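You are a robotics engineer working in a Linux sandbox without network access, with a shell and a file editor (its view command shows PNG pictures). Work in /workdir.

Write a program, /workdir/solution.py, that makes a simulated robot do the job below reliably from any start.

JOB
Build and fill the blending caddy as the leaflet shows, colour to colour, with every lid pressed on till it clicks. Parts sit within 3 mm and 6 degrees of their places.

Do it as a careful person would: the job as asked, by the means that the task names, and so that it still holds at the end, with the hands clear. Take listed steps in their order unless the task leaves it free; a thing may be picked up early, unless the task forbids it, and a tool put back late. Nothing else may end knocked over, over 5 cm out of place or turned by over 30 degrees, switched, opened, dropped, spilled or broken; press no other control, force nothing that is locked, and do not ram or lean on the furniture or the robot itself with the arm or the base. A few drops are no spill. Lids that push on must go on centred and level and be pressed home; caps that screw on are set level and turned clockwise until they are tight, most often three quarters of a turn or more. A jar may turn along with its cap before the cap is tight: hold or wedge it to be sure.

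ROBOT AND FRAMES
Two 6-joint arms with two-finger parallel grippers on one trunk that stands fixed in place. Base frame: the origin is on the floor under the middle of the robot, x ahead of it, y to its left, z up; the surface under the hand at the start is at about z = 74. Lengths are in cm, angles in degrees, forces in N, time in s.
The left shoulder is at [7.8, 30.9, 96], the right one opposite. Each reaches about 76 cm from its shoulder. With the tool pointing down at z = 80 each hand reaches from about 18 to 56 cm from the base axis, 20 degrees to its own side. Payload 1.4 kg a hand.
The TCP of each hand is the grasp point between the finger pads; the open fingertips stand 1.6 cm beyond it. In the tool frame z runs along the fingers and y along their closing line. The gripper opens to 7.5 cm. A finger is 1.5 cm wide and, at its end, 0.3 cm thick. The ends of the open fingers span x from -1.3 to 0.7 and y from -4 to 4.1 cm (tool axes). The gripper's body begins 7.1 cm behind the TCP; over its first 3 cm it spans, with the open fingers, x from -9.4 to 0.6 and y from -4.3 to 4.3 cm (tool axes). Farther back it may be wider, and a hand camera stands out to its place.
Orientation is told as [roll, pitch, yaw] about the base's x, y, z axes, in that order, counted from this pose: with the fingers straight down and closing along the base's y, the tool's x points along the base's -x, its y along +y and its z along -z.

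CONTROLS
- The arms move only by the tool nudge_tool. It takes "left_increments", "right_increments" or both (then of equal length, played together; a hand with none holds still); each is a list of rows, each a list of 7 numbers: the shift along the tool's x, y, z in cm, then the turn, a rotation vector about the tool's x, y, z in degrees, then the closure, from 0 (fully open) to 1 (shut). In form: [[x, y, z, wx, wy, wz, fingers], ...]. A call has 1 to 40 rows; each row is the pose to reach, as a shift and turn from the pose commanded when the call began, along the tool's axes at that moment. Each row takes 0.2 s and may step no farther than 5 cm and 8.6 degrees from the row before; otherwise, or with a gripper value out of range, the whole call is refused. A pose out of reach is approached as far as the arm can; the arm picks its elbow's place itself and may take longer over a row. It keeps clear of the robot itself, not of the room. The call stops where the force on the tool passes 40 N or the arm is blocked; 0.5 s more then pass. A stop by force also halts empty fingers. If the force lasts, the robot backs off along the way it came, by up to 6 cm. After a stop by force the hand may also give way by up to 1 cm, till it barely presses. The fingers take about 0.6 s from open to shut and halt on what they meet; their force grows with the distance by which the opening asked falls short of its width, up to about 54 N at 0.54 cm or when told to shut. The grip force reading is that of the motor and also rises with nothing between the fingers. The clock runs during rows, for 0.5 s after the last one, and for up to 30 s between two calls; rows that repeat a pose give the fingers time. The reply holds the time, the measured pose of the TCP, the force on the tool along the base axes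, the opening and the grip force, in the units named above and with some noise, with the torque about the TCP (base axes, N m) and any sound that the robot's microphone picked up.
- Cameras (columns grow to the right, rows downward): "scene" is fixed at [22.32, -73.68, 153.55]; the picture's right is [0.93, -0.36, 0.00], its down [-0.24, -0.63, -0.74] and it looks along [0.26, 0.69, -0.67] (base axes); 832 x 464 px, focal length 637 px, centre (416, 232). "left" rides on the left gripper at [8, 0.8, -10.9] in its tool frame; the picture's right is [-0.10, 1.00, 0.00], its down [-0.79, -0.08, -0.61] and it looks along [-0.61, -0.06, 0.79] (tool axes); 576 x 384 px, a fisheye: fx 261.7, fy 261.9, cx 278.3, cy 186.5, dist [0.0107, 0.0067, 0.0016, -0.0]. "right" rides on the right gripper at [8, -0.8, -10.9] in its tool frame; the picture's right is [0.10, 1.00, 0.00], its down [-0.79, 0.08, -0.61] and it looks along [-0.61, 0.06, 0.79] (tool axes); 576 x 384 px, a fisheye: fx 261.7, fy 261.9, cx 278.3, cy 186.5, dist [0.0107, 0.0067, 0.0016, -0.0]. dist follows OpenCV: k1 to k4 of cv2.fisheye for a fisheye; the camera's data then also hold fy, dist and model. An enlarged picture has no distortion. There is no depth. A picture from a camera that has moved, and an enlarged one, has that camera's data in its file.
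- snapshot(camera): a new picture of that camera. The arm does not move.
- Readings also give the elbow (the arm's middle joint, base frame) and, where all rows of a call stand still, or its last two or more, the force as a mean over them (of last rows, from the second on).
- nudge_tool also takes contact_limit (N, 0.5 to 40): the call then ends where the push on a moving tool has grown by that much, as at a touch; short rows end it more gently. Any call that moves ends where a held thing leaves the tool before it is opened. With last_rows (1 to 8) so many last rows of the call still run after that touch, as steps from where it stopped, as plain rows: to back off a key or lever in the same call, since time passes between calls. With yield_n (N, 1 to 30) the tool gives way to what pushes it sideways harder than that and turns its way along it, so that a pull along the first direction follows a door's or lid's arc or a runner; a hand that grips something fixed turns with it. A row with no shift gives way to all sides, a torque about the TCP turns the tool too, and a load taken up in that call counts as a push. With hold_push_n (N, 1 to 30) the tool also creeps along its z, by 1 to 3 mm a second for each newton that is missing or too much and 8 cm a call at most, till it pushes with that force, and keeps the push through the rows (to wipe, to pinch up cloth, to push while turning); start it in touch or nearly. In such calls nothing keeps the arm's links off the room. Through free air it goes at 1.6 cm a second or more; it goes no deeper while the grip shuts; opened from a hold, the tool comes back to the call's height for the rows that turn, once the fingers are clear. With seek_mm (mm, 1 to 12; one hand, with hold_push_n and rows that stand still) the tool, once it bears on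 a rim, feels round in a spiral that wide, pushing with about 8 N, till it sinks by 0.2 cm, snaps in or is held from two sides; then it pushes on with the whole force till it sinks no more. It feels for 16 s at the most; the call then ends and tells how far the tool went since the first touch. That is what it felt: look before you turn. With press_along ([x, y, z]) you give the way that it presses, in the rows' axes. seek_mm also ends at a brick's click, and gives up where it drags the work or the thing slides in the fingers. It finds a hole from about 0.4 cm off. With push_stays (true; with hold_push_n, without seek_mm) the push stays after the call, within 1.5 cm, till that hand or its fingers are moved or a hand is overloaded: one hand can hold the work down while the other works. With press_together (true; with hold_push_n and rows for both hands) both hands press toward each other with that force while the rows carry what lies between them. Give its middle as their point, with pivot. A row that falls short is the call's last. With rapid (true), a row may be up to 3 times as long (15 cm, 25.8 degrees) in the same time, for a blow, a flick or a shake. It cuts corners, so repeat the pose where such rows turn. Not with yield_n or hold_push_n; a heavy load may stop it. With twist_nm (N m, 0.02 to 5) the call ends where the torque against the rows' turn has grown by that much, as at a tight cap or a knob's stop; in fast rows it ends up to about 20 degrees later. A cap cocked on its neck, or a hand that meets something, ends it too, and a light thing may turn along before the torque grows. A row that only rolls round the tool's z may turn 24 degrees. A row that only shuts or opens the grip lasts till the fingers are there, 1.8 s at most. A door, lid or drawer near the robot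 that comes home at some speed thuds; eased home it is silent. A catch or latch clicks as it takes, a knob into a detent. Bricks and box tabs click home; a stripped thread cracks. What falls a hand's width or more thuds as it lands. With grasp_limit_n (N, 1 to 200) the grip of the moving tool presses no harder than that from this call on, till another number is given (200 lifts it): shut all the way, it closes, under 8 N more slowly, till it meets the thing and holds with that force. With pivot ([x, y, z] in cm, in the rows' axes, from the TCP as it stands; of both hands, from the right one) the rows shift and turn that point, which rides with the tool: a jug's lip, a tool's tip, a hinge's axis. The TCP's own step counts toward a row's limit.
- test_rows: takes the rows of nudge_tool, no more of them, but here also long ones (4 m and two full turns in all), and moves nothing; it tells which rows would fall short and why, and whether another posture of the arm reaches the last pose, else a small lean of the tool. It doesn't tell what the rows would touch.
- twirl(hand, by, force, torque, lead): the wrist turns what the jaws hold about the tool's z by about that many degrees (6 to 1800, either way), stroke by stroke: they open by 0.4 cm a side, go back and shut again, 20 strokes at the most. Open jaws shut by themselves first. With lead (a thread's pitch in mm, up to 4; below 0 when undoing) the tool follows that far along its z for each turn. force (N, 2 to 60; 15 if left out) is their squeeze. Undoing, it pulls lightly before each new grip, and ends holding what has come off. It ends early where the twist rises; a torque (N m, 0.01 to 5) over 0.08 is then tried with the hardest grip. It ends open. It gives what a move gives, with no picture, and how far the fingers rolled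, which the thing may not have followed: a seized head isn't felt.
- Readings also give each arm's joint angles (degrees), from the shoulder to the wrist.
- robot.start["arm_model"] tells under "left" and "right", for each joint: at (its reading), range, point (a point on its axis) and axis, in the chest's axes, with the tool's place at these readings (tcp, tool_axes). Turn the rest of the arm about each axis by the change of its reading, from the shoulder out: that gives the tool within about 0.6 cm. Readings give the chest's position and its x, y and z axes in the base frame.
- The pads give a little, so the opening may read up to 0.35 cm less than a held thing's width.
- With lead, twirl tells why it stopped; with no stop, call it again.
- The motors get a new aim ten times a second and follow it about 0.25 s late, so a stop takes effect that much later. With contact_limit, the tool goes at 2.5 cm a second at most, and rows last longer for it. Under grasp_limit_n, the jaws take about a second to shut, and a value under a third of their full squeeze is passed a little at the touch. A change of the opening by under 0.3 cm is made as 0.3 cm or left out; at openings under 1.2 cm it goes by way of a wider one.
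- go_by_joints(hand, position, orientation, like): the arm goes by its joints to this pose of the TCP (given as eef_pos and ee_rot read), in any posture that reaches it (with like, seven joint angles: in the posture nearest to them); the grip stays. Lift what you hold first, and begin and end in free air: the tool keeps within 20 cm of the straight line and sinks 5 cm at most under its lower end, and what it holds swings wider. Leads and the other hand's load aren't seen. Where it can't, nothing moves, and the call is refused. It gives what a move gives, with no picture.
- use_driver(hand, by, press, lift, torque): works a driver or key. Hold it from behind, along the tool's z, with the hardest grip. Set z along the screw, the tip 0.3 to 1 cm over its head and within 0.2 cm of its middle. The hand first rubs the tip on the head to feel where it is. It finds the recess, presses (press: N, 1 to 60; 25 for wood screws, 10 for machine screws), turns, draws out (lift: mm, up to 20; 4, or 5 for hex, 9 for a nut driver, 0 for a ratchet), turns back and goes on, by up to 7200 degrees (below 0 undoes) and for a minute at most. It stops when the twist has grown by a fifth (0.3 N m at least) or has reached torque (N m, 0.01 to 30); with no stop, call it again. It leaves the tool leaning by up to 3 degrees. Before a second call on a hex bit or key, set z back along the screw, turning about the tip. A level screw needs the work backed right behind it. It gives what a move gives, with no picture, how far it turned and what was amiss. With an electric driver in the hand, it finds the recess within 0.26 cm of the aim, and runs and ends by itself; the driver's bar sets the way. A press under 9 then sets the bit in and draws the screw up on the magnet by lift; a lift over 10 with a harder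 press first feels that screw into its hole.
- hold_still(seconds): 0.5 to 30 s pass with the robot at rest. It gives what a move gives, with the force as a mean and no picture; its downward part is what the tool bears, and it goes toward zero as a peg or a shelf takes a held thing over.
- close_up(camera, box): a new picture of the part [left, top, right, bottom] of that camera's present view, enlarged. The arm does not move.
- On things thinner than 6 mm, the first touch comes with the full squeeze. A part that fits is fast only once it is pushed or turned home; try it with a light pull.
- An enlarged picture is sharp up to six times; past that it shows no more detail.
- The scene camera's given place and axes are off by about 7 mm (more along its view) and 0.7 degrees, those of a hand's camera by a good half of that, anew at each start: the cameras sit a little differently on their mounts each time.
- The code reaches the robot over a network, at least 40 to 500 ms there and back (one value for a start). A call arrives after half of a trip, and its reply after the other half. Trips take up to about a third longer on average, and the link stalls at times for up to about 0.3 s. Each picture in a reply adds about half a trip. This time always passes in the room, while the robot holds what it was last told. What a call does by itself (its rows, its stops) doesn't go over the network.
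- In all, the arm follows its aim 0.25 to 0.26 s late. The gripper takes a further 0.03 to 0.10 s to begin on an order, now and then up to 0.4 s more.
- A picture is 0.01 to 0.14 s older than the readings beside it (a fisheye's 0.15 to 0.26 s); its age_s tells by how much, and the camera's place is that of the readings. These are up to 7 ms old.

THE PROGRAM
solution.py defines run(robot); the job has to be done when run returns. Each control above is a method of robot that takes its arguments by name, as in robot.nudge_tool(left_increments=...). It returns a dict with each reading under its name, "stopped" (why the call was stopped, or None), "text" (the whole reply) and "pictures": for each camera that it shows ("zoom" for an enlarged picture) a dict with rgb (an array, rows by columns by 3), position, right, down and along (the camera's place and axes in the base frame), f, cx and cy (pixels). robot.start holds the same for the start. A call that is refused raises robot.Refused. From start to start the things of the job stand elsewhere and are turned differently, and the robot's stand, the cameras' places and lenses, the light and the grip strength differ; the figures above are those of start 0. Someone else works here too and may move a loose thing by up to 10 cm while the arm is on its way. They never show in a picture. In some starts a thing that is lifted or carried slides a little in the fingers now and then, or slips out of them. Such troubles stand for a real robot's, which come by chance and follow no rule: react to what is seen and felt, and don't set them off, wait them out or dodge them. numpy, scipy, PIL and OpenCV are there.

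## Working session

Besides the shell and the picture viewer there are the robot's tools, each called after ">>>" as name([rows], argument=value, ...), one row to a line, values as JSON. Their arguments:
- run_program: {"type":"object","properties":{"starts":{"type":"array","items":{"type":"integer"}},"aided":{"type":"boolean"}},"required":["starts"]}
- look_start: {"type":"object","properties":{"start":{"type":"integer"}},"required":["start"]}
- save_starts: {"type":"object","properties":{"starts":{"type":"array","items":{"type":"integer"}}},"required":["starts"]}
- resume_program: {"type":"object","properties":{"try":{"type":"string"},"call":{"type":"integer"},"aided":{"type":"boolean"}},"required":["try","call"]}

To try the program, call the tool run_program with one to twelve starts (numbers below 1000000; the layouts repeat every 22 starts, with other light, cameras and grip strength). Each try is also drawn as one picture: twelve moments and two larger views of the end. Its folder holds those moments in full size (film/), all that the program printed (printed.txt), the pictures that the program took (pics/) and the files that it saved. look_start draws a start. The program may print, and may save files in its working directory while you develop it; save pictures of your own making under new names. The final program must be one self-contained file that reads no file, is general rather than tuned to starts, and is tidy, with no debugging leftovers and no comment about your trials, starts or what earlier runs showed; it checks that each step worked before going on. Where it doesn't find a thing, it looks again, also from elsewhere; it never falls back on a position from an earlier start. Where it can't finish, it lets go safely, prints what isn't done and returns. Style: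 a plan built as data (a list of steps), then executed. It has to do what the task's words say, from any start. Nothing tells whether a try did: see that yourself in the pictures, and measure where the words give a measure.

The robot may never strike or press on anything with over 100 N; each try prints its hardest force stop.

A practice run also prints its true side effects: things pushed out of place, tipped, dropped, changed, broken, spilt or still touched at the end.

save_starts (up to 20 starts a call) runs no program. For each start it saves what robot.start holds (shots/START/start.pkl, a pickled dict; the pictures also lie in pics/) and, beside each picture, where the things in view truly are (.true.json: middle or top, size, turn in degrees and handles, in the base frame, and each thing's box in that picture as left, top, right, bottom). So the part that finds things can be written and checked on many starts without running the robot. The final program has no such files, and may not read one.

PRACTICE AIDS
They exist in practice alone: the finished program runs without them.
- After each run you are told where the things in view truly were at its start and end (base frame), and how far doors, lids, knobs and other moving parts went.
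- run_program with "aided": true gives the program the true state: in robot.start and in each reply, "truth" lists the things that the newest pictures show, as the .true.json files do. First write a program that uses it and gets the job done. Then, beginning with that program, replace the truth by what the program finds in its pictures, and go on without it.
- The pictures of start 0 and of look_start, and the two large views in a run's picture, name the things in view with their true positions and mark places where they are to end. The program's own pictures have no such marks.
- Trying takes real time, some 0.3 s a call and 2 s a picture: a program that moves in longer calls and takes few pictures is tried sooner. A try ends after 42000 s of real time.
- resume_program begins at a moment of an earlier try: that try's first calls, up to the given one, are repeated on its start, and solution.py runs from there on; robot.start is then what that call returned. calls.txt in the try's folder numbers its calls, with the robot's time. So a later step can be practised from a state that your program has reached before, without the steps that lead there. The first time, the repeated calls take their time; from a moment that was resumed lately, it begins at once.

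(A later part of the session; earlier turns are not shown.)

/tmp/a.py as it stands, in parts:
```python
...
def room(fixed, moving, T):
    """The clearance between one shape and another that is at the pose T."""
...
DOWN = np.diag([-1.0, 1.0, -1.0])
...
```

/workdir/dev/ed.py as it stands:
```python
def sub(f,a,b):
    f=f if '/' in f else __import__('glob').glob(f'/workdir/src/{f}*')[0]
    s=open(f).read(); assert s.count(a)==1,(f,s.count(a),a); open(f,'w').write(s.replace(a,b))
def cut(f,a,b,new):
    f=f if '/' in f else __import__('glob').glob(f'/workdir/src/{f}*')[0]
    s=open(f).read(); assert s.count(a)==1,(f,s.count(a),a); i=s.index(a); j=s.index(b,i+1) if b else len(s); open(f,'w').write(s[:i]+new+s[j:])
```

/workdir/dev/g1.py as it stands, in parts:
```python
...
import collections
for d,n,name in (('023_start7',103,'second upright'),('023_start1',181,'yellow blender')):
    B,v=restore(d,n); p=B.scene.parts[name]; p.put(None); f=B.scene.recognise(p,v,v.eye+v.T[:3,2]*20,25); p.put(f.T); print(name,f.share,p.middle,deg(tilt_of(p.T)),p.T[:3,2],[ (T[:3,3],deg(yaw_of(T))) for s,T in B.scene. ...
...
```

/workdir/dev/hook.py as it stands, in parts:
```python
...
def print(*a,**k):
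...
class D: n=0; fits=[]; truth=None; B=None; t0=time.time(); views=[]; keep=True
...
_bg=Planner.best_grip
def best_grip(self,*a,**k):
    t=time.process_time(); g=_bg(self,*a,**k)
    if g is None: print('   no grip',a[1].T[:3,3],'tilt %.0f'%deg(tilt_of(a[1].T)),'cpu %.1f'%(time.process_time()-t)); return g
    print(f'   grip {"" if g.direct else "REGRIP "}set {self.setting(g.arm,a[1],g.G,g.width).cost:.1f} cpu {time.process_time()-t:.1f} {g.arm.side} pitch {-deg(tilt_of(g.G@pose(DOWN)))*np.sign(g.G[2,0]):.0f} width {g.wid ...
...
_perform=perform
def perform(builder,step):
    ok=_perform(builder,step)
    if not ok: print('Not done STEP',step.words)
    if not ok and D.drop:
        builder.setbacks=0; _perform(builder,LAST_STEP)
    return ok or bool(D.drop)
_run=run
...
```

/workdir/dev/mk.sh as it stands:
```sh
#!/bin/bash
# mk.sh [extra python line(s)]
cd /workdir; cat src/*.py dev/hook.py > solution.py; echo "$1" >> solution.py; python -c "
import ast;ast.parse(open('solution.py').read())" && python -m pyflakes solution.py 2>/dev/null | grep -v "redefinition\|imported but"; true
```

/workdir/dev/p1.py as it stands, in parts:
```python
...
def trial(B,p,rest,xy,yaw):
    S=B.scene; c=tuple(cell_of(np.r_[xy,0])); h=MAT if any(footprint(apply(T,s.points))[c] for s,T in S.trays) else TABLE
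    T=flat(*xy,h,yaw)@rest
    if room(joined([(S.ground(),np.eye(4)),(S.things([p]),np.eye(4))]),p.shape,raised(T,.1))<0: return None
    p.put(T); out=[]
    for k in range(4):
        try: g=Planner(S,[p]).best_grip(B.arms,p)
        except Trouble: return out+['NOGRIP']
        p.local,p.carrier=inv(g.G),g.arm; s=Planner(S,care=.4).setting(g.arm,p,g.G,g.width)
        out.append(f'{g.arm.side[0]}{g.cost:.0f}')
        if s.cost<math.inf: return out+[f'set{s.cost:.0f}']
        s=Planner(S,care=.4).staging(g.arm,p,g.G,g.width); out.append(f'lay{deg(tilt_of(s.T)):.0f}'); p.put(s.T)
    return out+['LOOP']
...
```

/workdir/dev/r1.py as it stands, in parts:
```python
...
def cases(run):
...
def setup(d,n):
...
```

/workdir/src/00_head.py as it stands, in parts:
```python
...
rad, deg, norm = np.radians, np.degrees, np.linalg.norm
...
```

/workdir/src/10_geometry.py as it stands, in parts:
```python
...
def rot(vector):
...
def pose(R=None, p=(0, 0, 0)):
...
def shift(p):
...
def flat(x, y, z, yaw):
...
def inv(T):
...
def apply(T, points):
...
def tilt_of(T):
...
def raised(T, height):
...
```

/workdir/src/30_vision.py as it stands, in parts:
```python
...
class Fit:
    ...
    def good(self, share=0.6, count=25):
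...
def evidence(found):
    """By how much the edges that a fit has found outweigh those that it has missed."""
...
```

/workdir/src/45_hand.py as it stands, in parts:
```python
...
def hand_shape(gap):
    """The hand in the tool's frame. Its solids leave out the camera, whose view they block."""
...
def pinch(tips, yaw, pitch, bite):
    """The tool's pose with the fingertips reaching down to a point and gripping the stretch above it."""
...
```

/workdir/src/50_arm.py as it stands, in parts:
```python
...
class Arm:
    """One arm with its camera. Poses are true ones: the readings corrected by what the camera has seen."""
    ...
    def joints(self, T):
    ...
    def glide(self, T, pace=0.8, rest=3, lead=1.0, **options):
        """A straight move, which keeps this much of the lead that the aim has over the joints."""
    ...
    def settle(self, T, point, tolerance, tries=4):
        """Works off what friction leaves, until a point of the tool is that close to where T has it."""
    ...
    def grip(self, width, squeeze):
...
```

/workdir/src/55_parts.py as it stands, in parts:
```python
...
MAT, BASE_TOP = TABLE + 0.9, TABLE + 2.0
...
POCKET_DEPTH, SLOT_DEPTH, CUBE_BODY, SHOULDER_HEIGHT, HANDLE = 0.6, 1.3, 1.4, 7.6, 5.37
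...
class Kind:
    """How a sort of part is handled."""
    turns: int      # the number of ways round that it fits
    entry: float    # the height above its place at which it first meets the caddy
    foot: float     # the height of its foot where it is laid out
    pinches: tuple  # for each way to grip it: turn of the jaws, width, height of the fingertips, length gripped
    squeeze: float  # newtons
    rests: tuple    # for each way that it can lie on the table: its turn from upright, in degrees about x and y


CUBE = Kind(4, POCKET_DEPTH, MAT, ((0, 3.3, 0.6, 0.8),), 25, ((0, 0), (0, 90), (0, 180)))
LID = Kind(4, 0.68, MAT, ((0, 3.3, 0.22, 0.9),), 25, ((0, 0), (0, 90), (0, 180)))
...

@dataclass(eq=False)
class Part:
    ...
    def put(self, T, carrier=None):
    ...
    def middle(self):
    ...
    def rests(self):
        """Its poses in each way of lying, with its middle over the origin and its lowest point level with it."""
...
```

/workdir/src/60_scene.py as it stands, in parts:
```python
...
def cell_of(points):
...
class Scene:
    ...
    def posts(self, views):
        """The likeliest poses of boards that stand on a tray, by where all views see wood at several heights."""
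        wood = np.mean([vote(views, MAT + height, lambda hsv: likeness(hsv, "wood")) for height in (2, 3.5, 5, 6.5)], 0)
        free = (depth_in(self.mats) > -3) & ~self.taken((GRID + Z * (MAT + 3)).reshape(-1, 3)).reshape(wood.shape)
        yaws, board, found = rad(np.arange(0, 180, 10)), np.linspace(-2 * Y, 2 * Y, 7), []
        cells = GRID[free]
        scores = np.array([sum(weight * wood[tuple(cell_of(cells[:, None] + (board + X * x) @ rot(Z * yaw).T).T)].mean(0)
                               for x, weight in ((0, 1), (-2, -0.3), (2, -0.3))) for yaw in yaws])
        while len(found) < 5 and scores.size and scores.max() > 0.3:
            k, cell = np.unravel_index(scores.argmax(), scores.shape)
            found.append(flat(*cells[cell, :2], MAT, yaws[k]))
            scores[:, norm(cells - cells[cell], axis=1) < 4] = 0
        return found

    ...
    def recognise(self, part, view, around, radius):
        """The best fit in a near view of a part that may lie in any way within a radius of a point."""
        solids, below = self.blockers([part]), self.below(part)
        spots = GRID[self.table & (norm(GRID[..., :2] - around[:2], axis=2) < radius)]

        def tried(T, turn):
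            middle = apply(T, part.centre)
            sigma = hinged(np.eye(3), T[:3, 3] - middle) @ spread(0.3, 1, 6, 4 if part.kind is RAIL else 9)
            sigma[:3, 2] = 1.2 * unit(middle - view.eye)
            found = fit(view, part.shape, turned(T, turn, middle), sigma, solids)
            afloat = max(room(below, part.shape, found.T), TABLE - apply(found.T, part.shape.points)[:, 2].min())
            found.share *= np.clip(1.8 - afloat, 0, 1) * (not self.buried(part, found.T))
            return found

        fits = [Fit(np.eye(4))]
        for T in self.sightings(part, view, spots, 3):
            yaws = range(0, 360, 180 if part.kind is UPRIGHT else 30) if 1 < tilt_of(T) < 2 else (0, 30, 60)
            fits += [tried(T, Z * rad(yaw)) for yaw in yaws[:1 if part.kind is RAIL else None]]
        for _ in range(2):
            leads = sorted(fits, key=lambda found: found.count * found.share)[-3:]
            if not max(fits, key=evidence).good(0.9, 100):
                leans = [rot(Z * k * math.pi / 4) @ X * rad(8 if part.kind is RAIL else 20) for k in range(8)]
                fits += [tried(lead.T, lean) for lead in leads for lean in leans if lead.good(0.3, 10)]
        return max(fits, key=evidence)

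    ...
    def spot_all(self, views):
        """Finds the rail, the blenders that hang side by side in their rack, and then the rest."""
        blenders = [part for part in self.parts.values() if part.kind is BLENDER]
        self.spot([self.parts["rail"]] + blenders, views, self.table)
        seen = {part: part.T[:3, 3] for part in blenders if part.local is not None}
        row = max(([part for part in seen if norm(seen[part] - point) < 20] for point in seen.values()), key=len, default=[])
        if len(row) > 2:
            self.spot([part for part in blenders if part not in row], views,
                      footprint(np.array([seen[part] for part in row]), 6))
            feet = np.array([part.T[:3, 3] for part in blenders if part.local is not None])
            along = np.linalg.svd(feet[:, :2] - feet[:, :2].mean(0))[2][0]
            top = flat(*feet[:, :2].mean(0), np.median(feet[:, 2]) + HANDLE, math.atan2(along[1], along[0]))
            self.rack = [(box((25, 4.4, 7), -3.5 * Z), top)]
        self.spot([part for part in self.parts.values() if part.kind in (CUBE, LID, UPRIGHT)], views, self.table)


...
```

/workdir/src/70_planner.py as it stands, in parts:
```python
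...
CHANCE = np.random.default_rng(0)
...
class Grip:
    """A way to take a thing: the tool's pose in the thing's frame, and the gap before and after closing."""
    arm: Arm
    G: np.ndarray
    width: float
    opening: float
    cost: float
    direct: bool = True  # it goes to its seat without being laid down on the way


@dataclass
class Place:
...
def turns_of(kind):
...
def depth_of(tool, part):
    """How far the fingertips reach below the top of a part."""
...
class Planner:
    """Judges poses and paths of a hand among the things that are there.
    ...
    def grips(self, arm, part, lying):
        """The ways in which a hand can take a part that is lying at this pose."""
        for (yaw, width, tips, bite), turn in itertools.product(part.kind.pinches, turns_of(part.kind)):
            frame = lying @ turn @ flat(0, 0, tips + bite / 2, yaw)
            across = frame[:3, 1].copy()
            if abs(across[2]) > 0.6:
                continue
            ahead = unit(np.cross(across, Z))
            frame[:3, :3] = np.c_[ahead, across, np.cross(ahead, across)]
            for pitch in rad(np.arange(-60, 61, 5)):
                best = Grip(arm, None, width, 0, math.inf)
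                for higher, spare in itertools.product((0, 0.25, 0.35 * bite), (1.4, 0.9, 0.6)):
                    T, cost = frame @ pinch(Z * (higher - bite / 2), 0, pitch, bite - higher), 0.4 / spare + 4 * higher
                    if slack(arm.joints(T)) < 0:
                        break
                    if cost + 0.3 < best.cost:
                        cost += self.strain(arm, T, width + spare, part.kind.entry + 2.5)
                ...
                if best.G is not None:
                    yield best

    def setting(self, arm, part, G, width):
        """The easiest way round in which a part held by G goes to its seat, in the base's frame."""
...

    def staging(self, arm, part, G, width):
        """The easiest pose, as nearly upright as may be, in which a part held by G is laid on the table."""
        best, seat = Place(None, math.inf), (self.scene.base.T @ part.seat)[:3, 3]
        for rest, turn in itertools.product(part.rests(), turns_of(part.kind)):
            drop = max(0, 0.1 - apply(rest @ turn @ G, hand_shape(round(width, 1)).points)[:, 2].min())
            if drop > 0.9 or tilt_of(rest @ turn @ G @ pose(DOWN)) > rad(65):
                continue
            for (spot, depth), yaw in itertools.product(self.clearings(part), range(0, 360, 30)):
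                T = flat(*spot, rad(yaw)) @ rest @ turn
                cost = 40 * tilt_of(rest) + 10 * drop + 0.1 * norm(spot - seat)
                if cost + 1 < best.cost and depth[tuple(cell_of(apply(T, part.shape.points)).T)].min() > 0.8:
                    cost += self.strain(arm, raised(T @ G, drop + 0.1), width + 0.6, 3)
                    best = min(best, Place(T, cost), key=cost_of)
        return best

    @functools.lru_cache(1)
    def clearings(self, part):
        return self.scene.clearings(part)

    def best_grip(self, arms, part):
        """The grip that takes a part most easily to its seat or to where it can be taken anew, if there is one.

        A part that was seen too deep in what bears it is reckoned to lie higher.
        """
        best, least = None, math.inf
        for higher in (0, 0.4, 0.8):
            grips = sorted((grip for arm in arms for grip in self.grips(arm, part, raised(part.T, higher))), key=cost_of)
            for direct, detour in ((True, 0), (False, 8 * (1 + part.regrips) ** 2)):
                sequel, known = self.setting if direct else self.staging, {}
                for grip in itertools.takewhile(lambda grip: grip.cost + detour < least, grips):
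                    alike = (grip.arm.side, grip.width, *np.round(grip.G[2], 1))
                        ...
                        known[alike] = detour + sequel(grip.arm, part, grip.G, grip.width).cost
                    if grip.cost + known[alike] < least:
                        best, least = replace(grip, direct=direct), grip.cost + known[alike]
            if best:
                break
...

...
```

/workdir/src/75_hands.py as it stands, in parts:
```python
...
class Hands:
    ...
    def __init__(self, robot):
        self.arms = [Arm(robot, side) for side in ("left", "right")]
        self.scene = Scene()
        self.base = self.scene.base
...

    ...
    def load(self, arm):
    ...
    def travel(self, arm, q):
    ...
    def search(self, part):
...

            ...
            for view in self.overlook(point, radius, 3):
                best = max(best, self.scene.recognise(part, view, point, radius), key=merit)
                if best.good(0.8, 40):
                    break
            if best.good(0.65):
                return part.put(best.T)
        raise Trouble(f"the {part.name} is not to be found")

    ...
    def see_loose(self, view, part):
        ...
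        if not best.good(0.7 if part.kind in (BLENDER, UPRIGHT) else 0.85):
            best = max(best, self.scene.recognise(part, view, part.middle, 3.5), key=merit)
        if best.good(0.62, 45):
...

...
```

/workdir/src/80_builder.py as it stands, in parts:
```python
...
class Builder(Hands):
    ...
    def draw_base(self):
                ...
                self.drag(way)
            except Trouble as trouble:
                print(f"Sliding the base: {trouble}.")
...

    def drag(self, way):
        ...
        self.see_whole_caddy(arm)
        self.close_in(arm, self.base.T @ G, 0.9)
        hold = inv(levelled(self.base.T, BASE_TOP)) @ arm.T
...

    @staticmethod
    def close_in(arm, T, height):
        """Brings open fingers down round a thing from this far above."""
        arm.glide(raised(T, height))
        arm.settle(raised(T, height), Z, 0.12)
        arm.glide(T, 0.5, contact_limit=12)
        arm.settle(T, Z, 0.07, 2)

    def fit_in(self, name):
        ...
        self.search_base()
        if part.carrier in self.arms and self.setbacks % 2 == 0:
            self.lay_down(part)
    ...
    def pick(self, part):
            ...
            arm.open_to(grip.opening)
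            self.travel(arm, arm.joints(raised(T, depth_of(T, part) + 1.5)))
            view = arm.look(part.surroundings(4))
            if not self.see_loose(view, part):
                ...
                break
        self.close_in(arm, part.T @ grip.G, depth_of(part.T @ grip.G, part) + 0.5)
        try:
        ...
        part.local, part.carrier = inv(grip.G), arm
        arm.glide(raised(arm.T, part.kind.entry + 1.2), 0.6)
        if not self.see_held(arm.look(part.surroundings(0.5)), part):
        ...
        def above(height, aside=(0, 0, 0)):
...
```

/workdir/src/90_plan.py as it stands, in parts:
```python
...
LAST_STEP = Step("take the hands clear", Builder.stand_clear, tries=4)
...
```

```bash
cd /workdir/dev; cat > edit3.py <<'E'
from ed import *
cut('55','CUBE = Kind(','@dataclass(eq=False)','''ANY_FACE = ((0, 0), (0, 90), (0, 180))
BOARD_PINCHES = tuple((yaw, width, tips, 2.0) for tips in (5.4, 2.8, 0.3)
                      for yaw, width in ((math.pi / 2, 0.98), (0, 4.39)))
CUBE = Kind(4, POCKET_DEPTH, MAT, ((0, 3.3, 0.6, 0.8),), 25, ANY_FACE)
LID = Kind(4, 0.68, MAT, ((0, 3.3, 0.22, 0.9),), 25, ANY_FACE)
UPRIGHT = Kind(2, SLOT_DEPTH, MAT, BOARD_PINCHES, 35, ((0, 0), (0, 90), (90, 0)))
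RAIL = Kind(2, 1.2, MAT + 0.8, ((0, 4.19, -0.1, 1.2),), 45, ((0, 0),))
BLENDER = Kind(16, HANDLE, MAT + 1.4, ((0, 2.6, 5.75, 1.6), (0, 1.35, 1.2, 1.2)), 20, ((0, 82), (0, 55), (0, 180)))


''')
sub('55','pinches: tuple  # for each way to grip it: turn of the jaws, width, height of the fingertips, length gripped','pinches: tuple  # the ways to grip it, best first: turn of the jaws, width, height of the fingertips, length gripped')
sub('70','''    cost: float
    direct: bool = True  # it goes to its seat without being laid down on the way
''','''    cost: float
    out: np.ndarray = None  # the direction from which the hand comes and in which it leaves
    direct: bool = True     # the thing goes to its seat without being laid down on the way
''')
sub('70','''                for higher, spare in itertools.product((0, 0.25, 0.35 * bite), (1.4, 0.9, 0.6)):
                    T, cost = frame @ pinch(Z * (higher - bite / 2), 0, pitch, bite - higher), 0.4 / spare + 4 * higher
''','''                for higher, spare in itertools.product((0, 0.25, 0.35 * bite), (1.4, 0.9, 0.6)):
                    T = frame @ pinch(Z * (higher - bite / 2), 0, pitch, bite - higher)
                    cost = 0.4 / spare + 4 * higher + part.kind.pinches[0][2] - tips
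''')
sub('70','''    def setting(self, arm, part, G, width):''','''    def way_out(self, part, grip):
        """Straight up, or else back along the fingers, if nothing is in the way of the hand and the part."""
        movers = ((hand_shape(round(grip.opening, 1)), part.T @ grip.G), (part.shape, part.T))
        for out in (Z, -(part.T @ grip.G)[:3, 2]):
            rooms = np.array([[room(self.things, shape, shift(out * k) @ T) for shape, T in movers] for k in range(7)])
            if (rooms > np.minimum(rooms[0], 0) - 0.25).all():
                return out
        return None

    def setting(self, arm, part, G, width):''')
sub('70','''                    if grip.cost + known[alike] < least:
                        best, least = replace(grip, direct=direct), grip.cost + known[alike]
''','''                    out = self.way_out(part, grip) if grip.cost + known[alike] < least else None
                    if out is not None:
                        best, least = replace(grip, out=out, direct=direct), grip.cost + known[alike]
''')
sub('70','''            grips = sorted((grip for arm in arms for grip in self.grips(arm, part, raised(part.T, higher))), key=cost_of)
''','''            lying = raised(part.T, higher)
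            grips = sorted((grip for arm in arms for grip in self.grips(arm, part, lying)), key=cost_of)
''')
sub('70','''                cost = 40 * tilt_of(rest) + 10 * drop + 0.1 * norm(spot - seat)
''','''                cost = 40 * tilt_of(rest) + 10 * (drop + fall) + 0.1 * norm(spot - seat)
''')
sub('70','''            if drop > 0.9 or''','''            fall = 3.5 * (0.2 < tilt_of(rest) < 1.2)
            if drop > 0.9 or''')
# builder
sub('80','''        self.close_in(arm, self.base.T @ G, 0.9)''','''        self.close_in(arm, self.base.T @ G, 0.9 * Z)''')
sub('80','''    def close_in(arm, T, height):
        """Brings open fingers down round a thing from this far above."""
        arm.glide(raised(T, height))
        arm.settle(raised(T, height), Z, 0.12)
''','''    def close_in(arm, T, away):
        """Brings open fingers round a thing from this far away."""
        arm.glide(shift(away) @ T)
        arm.settle(shift(away) @ T, Z, 0.12)
''')
sub('80','''            self.travel(arm, arm.joints(raised(T, depth_of(T, part) + 1.5)))
''','''            depth = depth_of(T, part) if grip.out is Z else 3.5
            self.travel(arm, arm.joints(shift(grip.out * (depth + 1.5)) @ T))
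''')
sub('80','''        self.close_in(arm, part.T @ grip.G, depth_of(part.T @ grip.G, part) + 0.5)''','''        self.close_in(arm, part.T @ grip.G, grip.out * (depth + 0.5))''')
sub('80','''        arm.glide(raised(arm.T, part.kind.entry + 1.2), 0.6)''','''        arm.glide(shift(grip.out * (part.kind.entry + 1.2 if grip.out is Z else 6)) @ arm.T, 0.6)''')
sub('80','''        if part.carrier in self.arms and self.setbacks % 2 == 0:''','''        if part.carrier in self.arms and self.setbacks % (6 if part.kind is BLENDER else 2) == 0:''')
# search
sub('75','''                best = max(best, self.scene.recognise(part, view, point, radius), key=merit)
                if best.good(0.8, 40):
                    break
            if best.good(0.65):
                return part.put(best.T)
''','''                best = max(best, self.scene.recognise(part, view, point, radius), key=evidence)
                if best.good(0.85, 150):
                    break
            if evidence(best) > 52:
                return part.put(best.T)
''')
sub('75','''self.scene.recognise(part, view, part.middle, 3.5), key=merit)''','''self.scene.recognise(part, view, part.middle, 3.5), key=evidence)''')
sub('60','''            fits += [tried(T, Z * rad(yaw)) for yaw in yaws[:1 if part.kind is RAIL else None]]
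''','''            fits += [tried(T, Z * rad(yaw)) for yaw in yaws[:1 if part.kind is RAIL else None]]
            if max(fits, key=evidence).good(0.9, 150):
                break
''')
sub('60','''if 1 < tilt_of(T) < 2 else''','''if 0.5 < tilt_of(T) < 2 else''')
E
python edit3.py; python lint.py; cat > g2.py <<'E'
from lib import *
import r1
R=pickle.load(open('r1.pkl','rb')); seen=set()
for c in r1.cases('023'):
    d,n,name,at,k=c; rs=[r for r in R if r[0]==d[9:] and r[2]==name]; best=max(rs,key=lambda r:r[5])
    if best[1]!=n or best[5]<52 or not re_ok(name) if 0 else best[1]!=n or best[5]<52: continue
    if len(sys.argv)>1 and not any(w in name for w in sys.argv[1:]): continue
    B,v=r1.setup(d,n); p=B.scene.parts[name]; p.put(None); f=B.scene.recognise(p,v,at,14); p.put(f.T); out=[]; t=time.process_time()
    for k in range(5):
        g=Planner(B.scene,[p]).best_grip(B.arms,p)
        if g is None: out.append('NOGRIP'); break
        p.local,p.carrier=inv(g.G),g.arm; s=Planner(B.scene,care=.4).setting(g.arm,p,g.G,g.width)
        out.append(f'{g.arm.side[0]}{g.cost:.0f} w{g.width} z{apply(g.G,Z)[2]:.1f}'+('' if g.out is Z else ' slant'))
        if g.direct: out.append(f'set{s.cost:.0f}'); break
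        s=Planner(B.scene,care=.4).staging(g.arm,p,g.G,g.width); out.append(f'lay{deg(tilt_of(s.T)):.0f}'); p.put(s.T); p.regrips+=1
    print(d[9:],n,name,'t%.0f'%deg(tilt_of(f.T)),out,'cpu %.0f'%(time.process_time()-t),flush=True)
E
timeout 570 python g2.py upright blender rail
```

```text
undefined set()
unused set()
long [(1099, 121), (1201, 125)] 2005
0 121 second upright t90 ['r7 w4.39 z6.3', 'set4'] cpu 3
1 131 first upright t87 ['l7 w4.39 z6.5', 'lay90', 'l5 w4.39 z6.5', 'lay90', 'l4 w4.39 z6.5', 'lay90', 'l4 w4.39 z6.5', 'lay90', 'l4 w4.39 z6.5', 'lay90'] cpu 43
1 171 orange blender t0 ['l2 w2.6 z6.6 slant', 'set2'] cpu 33
1 181 yellow blender t46 ['r9 w1.35 z2.0 slant', 'lay82', 'r1 w2.6 z6.5', 'set8'] cpu 26
10 182 second upright t1 ['r0 w0.98 z6.0', 'set0'] cpu 8
11 148 rail t21 ['l2 w4.19 z0.6', 'set0'] cpu 1
2 112 first upright t89 ['l7 w4.39 z6.4', 'set5'] cpu 5
2 213 rail t0 ['r1 w4.19 z0.6', 'set0'] cpu 1
3 142 first upright t99 ['r11 w4.39 z3.6', 'lay0', 'r1 w0.98 z6.1', 'set1'] cpu 24
4 189 first upright t108 ['r1 w0.98 z6.6', 'lay90', 'l3 w0.98 z6.2', 'set5'] cpu 35
4 266 rail t0 ['r1 w4.19 z0.5', 'set0'] cpu 1
5 263 second upright t92 ['r11 w4.39 z1.3', 'lay90', 'r4 w4.39 z6.5', 'lay90', 'r4 w4.39 z6.5', 'lay90', 'r4 w4.39 z6.5', 'lay90', 'r4 w4.39 z6.5', 'lay90'] cpu 85
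5 309 purple blender t82 ['l7 w2.6 z6.7', 'set7'] cpu 47
7 104 second upright t98 ['r9 w4.39 z1.3 slant', 'lay90', 'r4 w4.39 z6.5', 'lay90', 'l7 w4.39 z6.3', 'lay0', 'r1 w0.98 z6.0', 'set0'] cpu 95
8 131 rail t4 ['r1 w4.19 z0.5', 'set0'] cpu 2
8 153 orange blender t74 ['r3 w2.6 z6.6', 'set11'] cpu 21
```

```bash
cd /workdir/dev; cat > edit4.py <<'E'
from ed import *
cut('70','    def staging(','    def best_grip(','''    def staging(self, arm, part, G, width):
        """The easiest pose, as nearly upright as may be, in which a part held by G is laid on the table."""
        best = Place(None, math.inf)
        for (rest, berths), turn in itertools.product(self.berths(part), turns_of(part.kind)):
            drop = max(0, 0.1 - apply(rest @ turn @ G, hand_shape(round(width, 1)).points)[:, 2].min())
            if drop > 0.9 or tilt_of(rest @ turn @ G @ pose(DOWN)) > rad(65):
                continue
            for berth in itertools.takewhile(lambda berth: berth.cost + 10 * drop + 2 < best.cost, berths):
                strain = self.strain(arm, raised(berth.T @ turn @ G, drop + 0.1), width + 0.6, 3)
                best = min(best, Place(berth.T @ turn, berth.cost + 10 * drop + strain), key=cost_of)
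        return best

    @functools.lru_cache(1)
    def berths(self, part):
        """For each way of resting, the places where there is room for a part, the best first.

        Chance decides among those where it would not be upright, so that it comes to lie another way each time.
        """
        seat, clearings, result = (self.scene.base.T @ part.seat)[:3, 3], self.scene.clearings(part), []
        for rest in part.rests():
            tilt, places = tilt_of(rest), []
            for (spot, depth), yaw in itertools.product(clearings, range(0, 360, 30)):
                T = flat(*spot, rad(yaw)) @ rest
                if depth[tuple(cell_of(apply(T, part.shape.points)).T)].min() > 0.8:
                    topples = 0.2 < tilt < 1.2
                    places.append(Place(T, tilt * (40 + 20 * CHANCE.random()) + 60 * topples + 0.1 * norm(spot - seat)))
            result.append((rest, sorted(places, key=cost_of)))
        return result

''')
sub('70','''        movers = ((hand_shape(round(grip.opening, 1)), part.T @ grip.G), (part.shape, part.T))
''','''        if part.middle[2] > LEVELS[-1] - 1:
            return Z
        movers = ((hand_shape(round(grip.opening, 1)), part.T @ grip.G), (part.shape, part.T))
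''')
E
python edit4.py; python lint.py; timeout 570 python g2.py upright blender cube lid
```

```text
undefined set()
unused set()
long [(1099, 121), (1201, 125)] 2016
0 47 purple cube t180 ['r8 w3.3 z0.5', 'lay90', 'l4 w3.3 z1.1', 'lay0', 'l1 w3.3 z1.3', 'set1'] cpu 18
0 121 second upright t90 ['r7 w4.39 z6.3', 'set4'] cpu 4
1 24 orange cube t7 ['l1 w3.3 z1.3', 'set1'] cpu 4
1 52 teal cube t20 ['l2 w3.3 z1.3', 'set1'] cpu 5
1 91 orange lid t1 ['l2 w3.3 z1.0', 'set1'] cpu 1
1 102 yellow lid t1 ['l1 w3.3 z0.9', 'set1'] cpu 3
1 131 first upright t87 ['l7 w4.39 z6.5', 'lay90', 'l4 w4.39 z6.5', 'lay90', 'l5 w4.39 z6.5', 'lay90', 'l5 w4.39 z6.5', 'lay90', 'l5 w4.39 z6.4', 'lay90'] cpu 25
1 171 orange blender t0 ['l1 w2.6 z6.5', 'set1'] cpu 36
1 181 yellow blender t46 ['r9 w1.35 z2.0 slant', 'lay82', 'r1 w2.6 z6.5', 'set8'] cpu 27
10 42 teal cube t3 ['l1 w3.3 z1.3', 'set1'] cpu 4
10 182 second upright t1 ['r0 w0.98 z6.0', 'set0'] cpu 10
11 17 pink cube t178 ['l6 w3.3 z0.2', 'lay90', 'l4 w3.3 z1.1', 'set6'] cpu 6
11 72 yellow lid t1 ['l1 w3.3 z0.8', 'set1'] cpu 3
2 25 orange cube t12 ['l1 w3.3 z1.3', 'set1'] cpu 3
2 48 teal cube t118 ['l1 w3.3 z0.8', 'lay90', 'l0 w3.3 z0.9', 'lay90', 'l0 w3.3 z0.9', 'lay90', 'l4 w3.3 z1.2', 'set15'] cpu 7
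2 112 first upright t89 ['l7 w4.39 z6.4', 'set5'] cpu 9
3 26 orange cube t9 ['l1 w3.3 z1.3', 'set1'] cpu 7
3 69 teal cube t14 ['l2 w3.3 z1.3', 'set0'] cpu 8
3 82 purple cube t8 ['l2 w3.3 z1.3', 'set1'] cpu 2
3 142 first upright t99 ['r11 w4.39 z3.6', 'lay0', 'r1 w0.98 z6.1', 'set1'] cpu 21
4 32 yellow cube t4 ['r1 w3.3 z1.2', 'set1'] cpu 5
4 90 purple cube t1 ['l1 w3.3 z1.3', 'set1'] cpu 3
4 102 pink lid t4 ['l1 w3.3 z0.8', 'set1'] cpu 6
4 113 orange lid t15 ['l3 w3.3 z1.2', 'set0'] cpu 15
4 176 purple lid t1 ['l2 w3.3 z1.0', 'set1'] cpu 3
4 189 first upright t108 ['r1 w0.98 z6.6', 'lay90', 'r3 w0.98 z6.3', 'set9'] cpu 12
5 45 purple cube t9 ['l1 w3.3 z1.2', 'set1'] cpu 3
5 85 teal lid t1 ['l1 w3.3 z0.8', 'set1'] cpu 6
5 97 purple lid t28 ['r1 w3.3 z0.9', 'set1'] cpu 3
5 263 second upright t92 ['r11 w4.39 z1.3', 'lay90', 'l5 w4.39 z6.4', 'lay90', 'l6 w4.39 z6.4', 'set7'] cpu 34
5 309 purple blender t82 ['l7 w2.6 z6.7', 'set7'] cpu 12
7 45 purple cube t1 ['l1 w3.3 z1.3', 'set1'] cpu 3
7 104 second upright t98 ['r9 w4.39 z1.3 slant', 'lay90', 'l7 w4.39 z6.4', 'set5'] cpu 16
8 40 teal cube t6 ['r1 w3.3 z1.3', 'set0'] cpu 5
8 60 purple cube t10 ['r1 w3.3 z1.3', 'set0'] cpu 4
8 76 pink lid t6 ['l1 w3.3 z0.9', 'set1'] cpu 3
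8 153 orange blender t74 ['r3 w2.6 z6.6', 'set11'] cpu 12
```

```bash
cd /workdir/dev; cat > g3.py <<'E'
from lib import *
import r1
for d,n,name in (('023_start1',131,'first upright'),('023_start5',263,'second upright'),('023_start2',48,'teal cube')):
    B,v=r1.setup(d,n); p=B.scene.parts[name]; p.put(None); S=B.scene; P=Planner(S,[p]); spots=S.clearings(p); print(d,name,'seat',(B.base.T@p.seat)[:2,3],len(spots))
    for spot,depth in spots[::8]:
        o=[]
        for yaw in range(0,360,45):
            T=flat(*spot,rad(yaw))@p.rests()[1]; p.put(T); P=Planner(S,[p]); g=P.best_grip(B.arms,p)
            o.append('-' if g is None else g.arm.side[0]+('S' if g.direct else '%.0f'%deg(tilt_of(P.staging(g.arm,p,g.G,g.width).T))))
        print('  ',spot,o,flush=True)
E
timeout 570 python g3.py
```

```text
023_start1 first upright seat [48.764  5.747] 24
   [58.  6. 74.] ['l90', 'r90', 'lS', 'l0', 'l0', 'r90', 'l90', 'l90']
   [62. 10. 74.] ['l90', 'r90', '-', 'l0', 'l0', 'r0', '-', 'l90']
   [62. 18. 74.] ['l90', 'l90', '-', 'l0', 'l0', 'lS', '-', 'l90']
023_start5 second upright seat [32.899 -2.125] 24
   [42. -2. 74.] ['l90', 'lS', 'l0', 'l0', 'l0', 'r0', 'rS', 'l90']
   [50. -2. 74.] ['l90', 'r90', 'lS', 'rS', 'l0', 'r0', 'r90', 'r90']
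   [54. -2. 74.] ['r90', 'r90', 'lS', 'l0', 'r0', 'r0', 'r0', 'l90']
023_start2 teal cube seat [34.075  4.588] 24
   [34. 14. 74.] ['lS', 'l0', 'l0', 'l0', 'l90', 'l0', 'l90', 'l90']
   [46. 14. 74.] ['l90', 'l90', 'l0', 'l0', 'l0', 'l90', 'l90', 'l90']
   [54. 14. 74.] ['l90', 'l90', 'l0', 'l0', 'l0', 'l90', 'r0', 'l90']
```

```bash
cd /workdir/dev; python - <<'E'
from ed import *
sub('70','''        Chance decides among those where it would not be upright, so that it comes to lie another way each time.
''','''        On its side it is righted most easily when its top points at the robot.
''')
sub('70','''                    topples = 0.2 < tilt < 1.2
                    places.append(Place(T, tilt * (40 + 20 * CHANCE.random()) + 60 * topples + 0.1 * norm(spot - seat)))
''','''                    cost = tilt * (40 + 10 * T[0, 2] + 4 * CHANCE.random()) + 60 * (0.2 < tilt < 1.2)
                    places.append(Place(T, cost + 0.1 * norm(spot - seat)))
''')
sub('60','''        scores = np.array([sum(weight * wood[tuple(cell_of(cells[:, None] + (board + X * x) @ rot(Z * yaw).T).T)].mean(0)
                               for x, weight in ((0, 1), (-2, -0.3), (2, -0.3))) for yaw in yaws])
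''','''        scores = np.zeros((len(yaws), len(cells)))
        for (k, yaw), (x, weight) in itertools.product(enumerate(yaws), ((0, 1), (-2, -0.3), (2, -0.3))):
            scores[k] += weight * wood[tuple(cell_of(cells[:, None] + (board + X * x) @ rot(Z * yaw).T).T)].mean(0)
''')
sub('60','''        row = max(([part for part in seen if norm(seen[part] - point) < 20] for point in seen.values()), key=len, default=[])
''','''        rows = [[part for part in seen if norm(seen[part] - point) < 20] for point in seen.values()]
        row = max(rows, key=len, default=[])
''')
sub('90','''        except Trouble as trouble:''','''        except (Trouble, builder.robot.Refused, ValueError) as trouble:''')
sub('75','''        self.arms = [Arm(robot, side) for side in ("left", "right")]
''','''        self.robot = robot
        self.arms = [Arm(robot, side) for side in ("left", "right")]
''')
sub('/workdir/dev/hook.py','''    return ok or bool(D.drop)''','''    return ok''')
sub('/workdir/dev/hook.py','''    if not ok and D.drop:
        builder.setbacks=0; _perform(builder,LAST_STEP)
''','')
E
python lint.py; timeout 500 python g2.py "first upright" "teal cube" "second upright"; grep -n -A12 "^DROP" ../runs/023_start8/log.txt | sed -n '/teal cube from/,+3p' | head -3
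```

```text
undefined set()
unused set()
long [] 2019
0 121 second upright t90 ['r7 w4.39 z6.3', 'set4'] cpu 4
1 52 teal cube t20 ['l2 w3.3 z1.3', 'set1'] cpu 5
1 131 first upright t87 ['l7 w4.39 z6.5', 'lay90', 'l6 w4.39 z6.4', 'lay90', 'l7 w4.39 z6.3', 'lay0', 'l1 w0.98 z6.1', 'set1'] cpu 26
10 42 teal cube t3 ['l1 w3.3 z1.3', 'set1'] cpu 3
10 182 second upright t1 ['r0 w0.98 z6.0', 'set0'] cpu 8
2 48 teal cube t118 ['l1 w3.3 z0.8', 'lay90', 'l0 w3.3 z1.0', 'lay90', 'l0 w3.3 z0.9', 'lay90', 'l1 w3.3 z1.0', 'lay90', 'l6 w3.3 z1.1', 'lay0'] cpu 14
2 112 first upright t89 ['l7 w4.39 z6.4', 'set5'] cpu 7
3 69 teal cube t14 ['l2 w3.3 z1.3', 'set0'] cpu 9
3 142 first upright t99 ['r11 w4.39 z3.6', 'lay0', 'r1 w0.98 z6.1', 'set1'] cpu 24
4 189 first upright t108 ['r1 w0.98 z6.6', 'lay90', 'r3 w0.98 z6.3', 'set7'] cpu 13
5 263 second upright t92 ['r11 w4.39 z1.3', 'lay90', 'l6 w4.39 z6.3', 'lay0', 'l1 w0.98 z6.1', 'set0'] cpu 47
7 104 second upright t98 ['r9 w4.39 z1.3 slant', 'lay90', 'r9 w4.39 z6.3', 'set7'] cpu 18
8 40 teal cube t6 ['r1 w3.3 z1.3', 'set0'] cpu 6
65:DROP teal cube from [31.38 -3.63 79.12] at 19 of 20
66-Trying to set the teal ink cube in its pocket: TEST DROP.
67-search teal cube t=324 real=432 cpu=34
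```

```bash
cd /workdir/dev; python - <<'E'
from ed import *
sub('70','(40 + 10 * T[0, 2] + 4 * CHANCE.random())','(35 + 20 * max(0, T[0, 2] + 0.1) + 10 * CHANCE.random())')
sub('70','when its top points at the robot.','when its top does not point away from the robot.')
E
python lint.py; timeout 500 python g2.py "first upright" "teal cube" | grep lay; cd ..; cp -r src bak/src_024; dev/mk.sh "D.drop=0.22; D.quiet=True; D.seed=1"
```

```text
undefined set()
unused set()
long [] 2019
1 131 first upright t87 ['l7 w4.39 z6.5', 'lay90', 'l5 w4.39 z6.4', 'lay90', 'l4 w4.39 z6.4', 'lay90', 'l7 w4.39 z6.3', 'lay0', 'l1 w0.98 z6.1', 'set1'] cpu 35
2 48 teal cube t118 ['l1 w3.3 z0.8', 'lay90', 'l1 w3.3 z1.0', 'lay90', 'r6 w3.3 z1.1', 'lay0', 'r1 w3.3 z1.3', 'set1'] cpu 20
3 142 first upright t99 ['r11 w4.39 z3.6', 'lay0', 'r1 w0.98 z6.1', 'set1'] cpu 19
4 189 first upright t108 ['r1 w0.98 z6.6', 'lay90', 'r3 w0.98 z6.3', 'set8'] cpu 10
```

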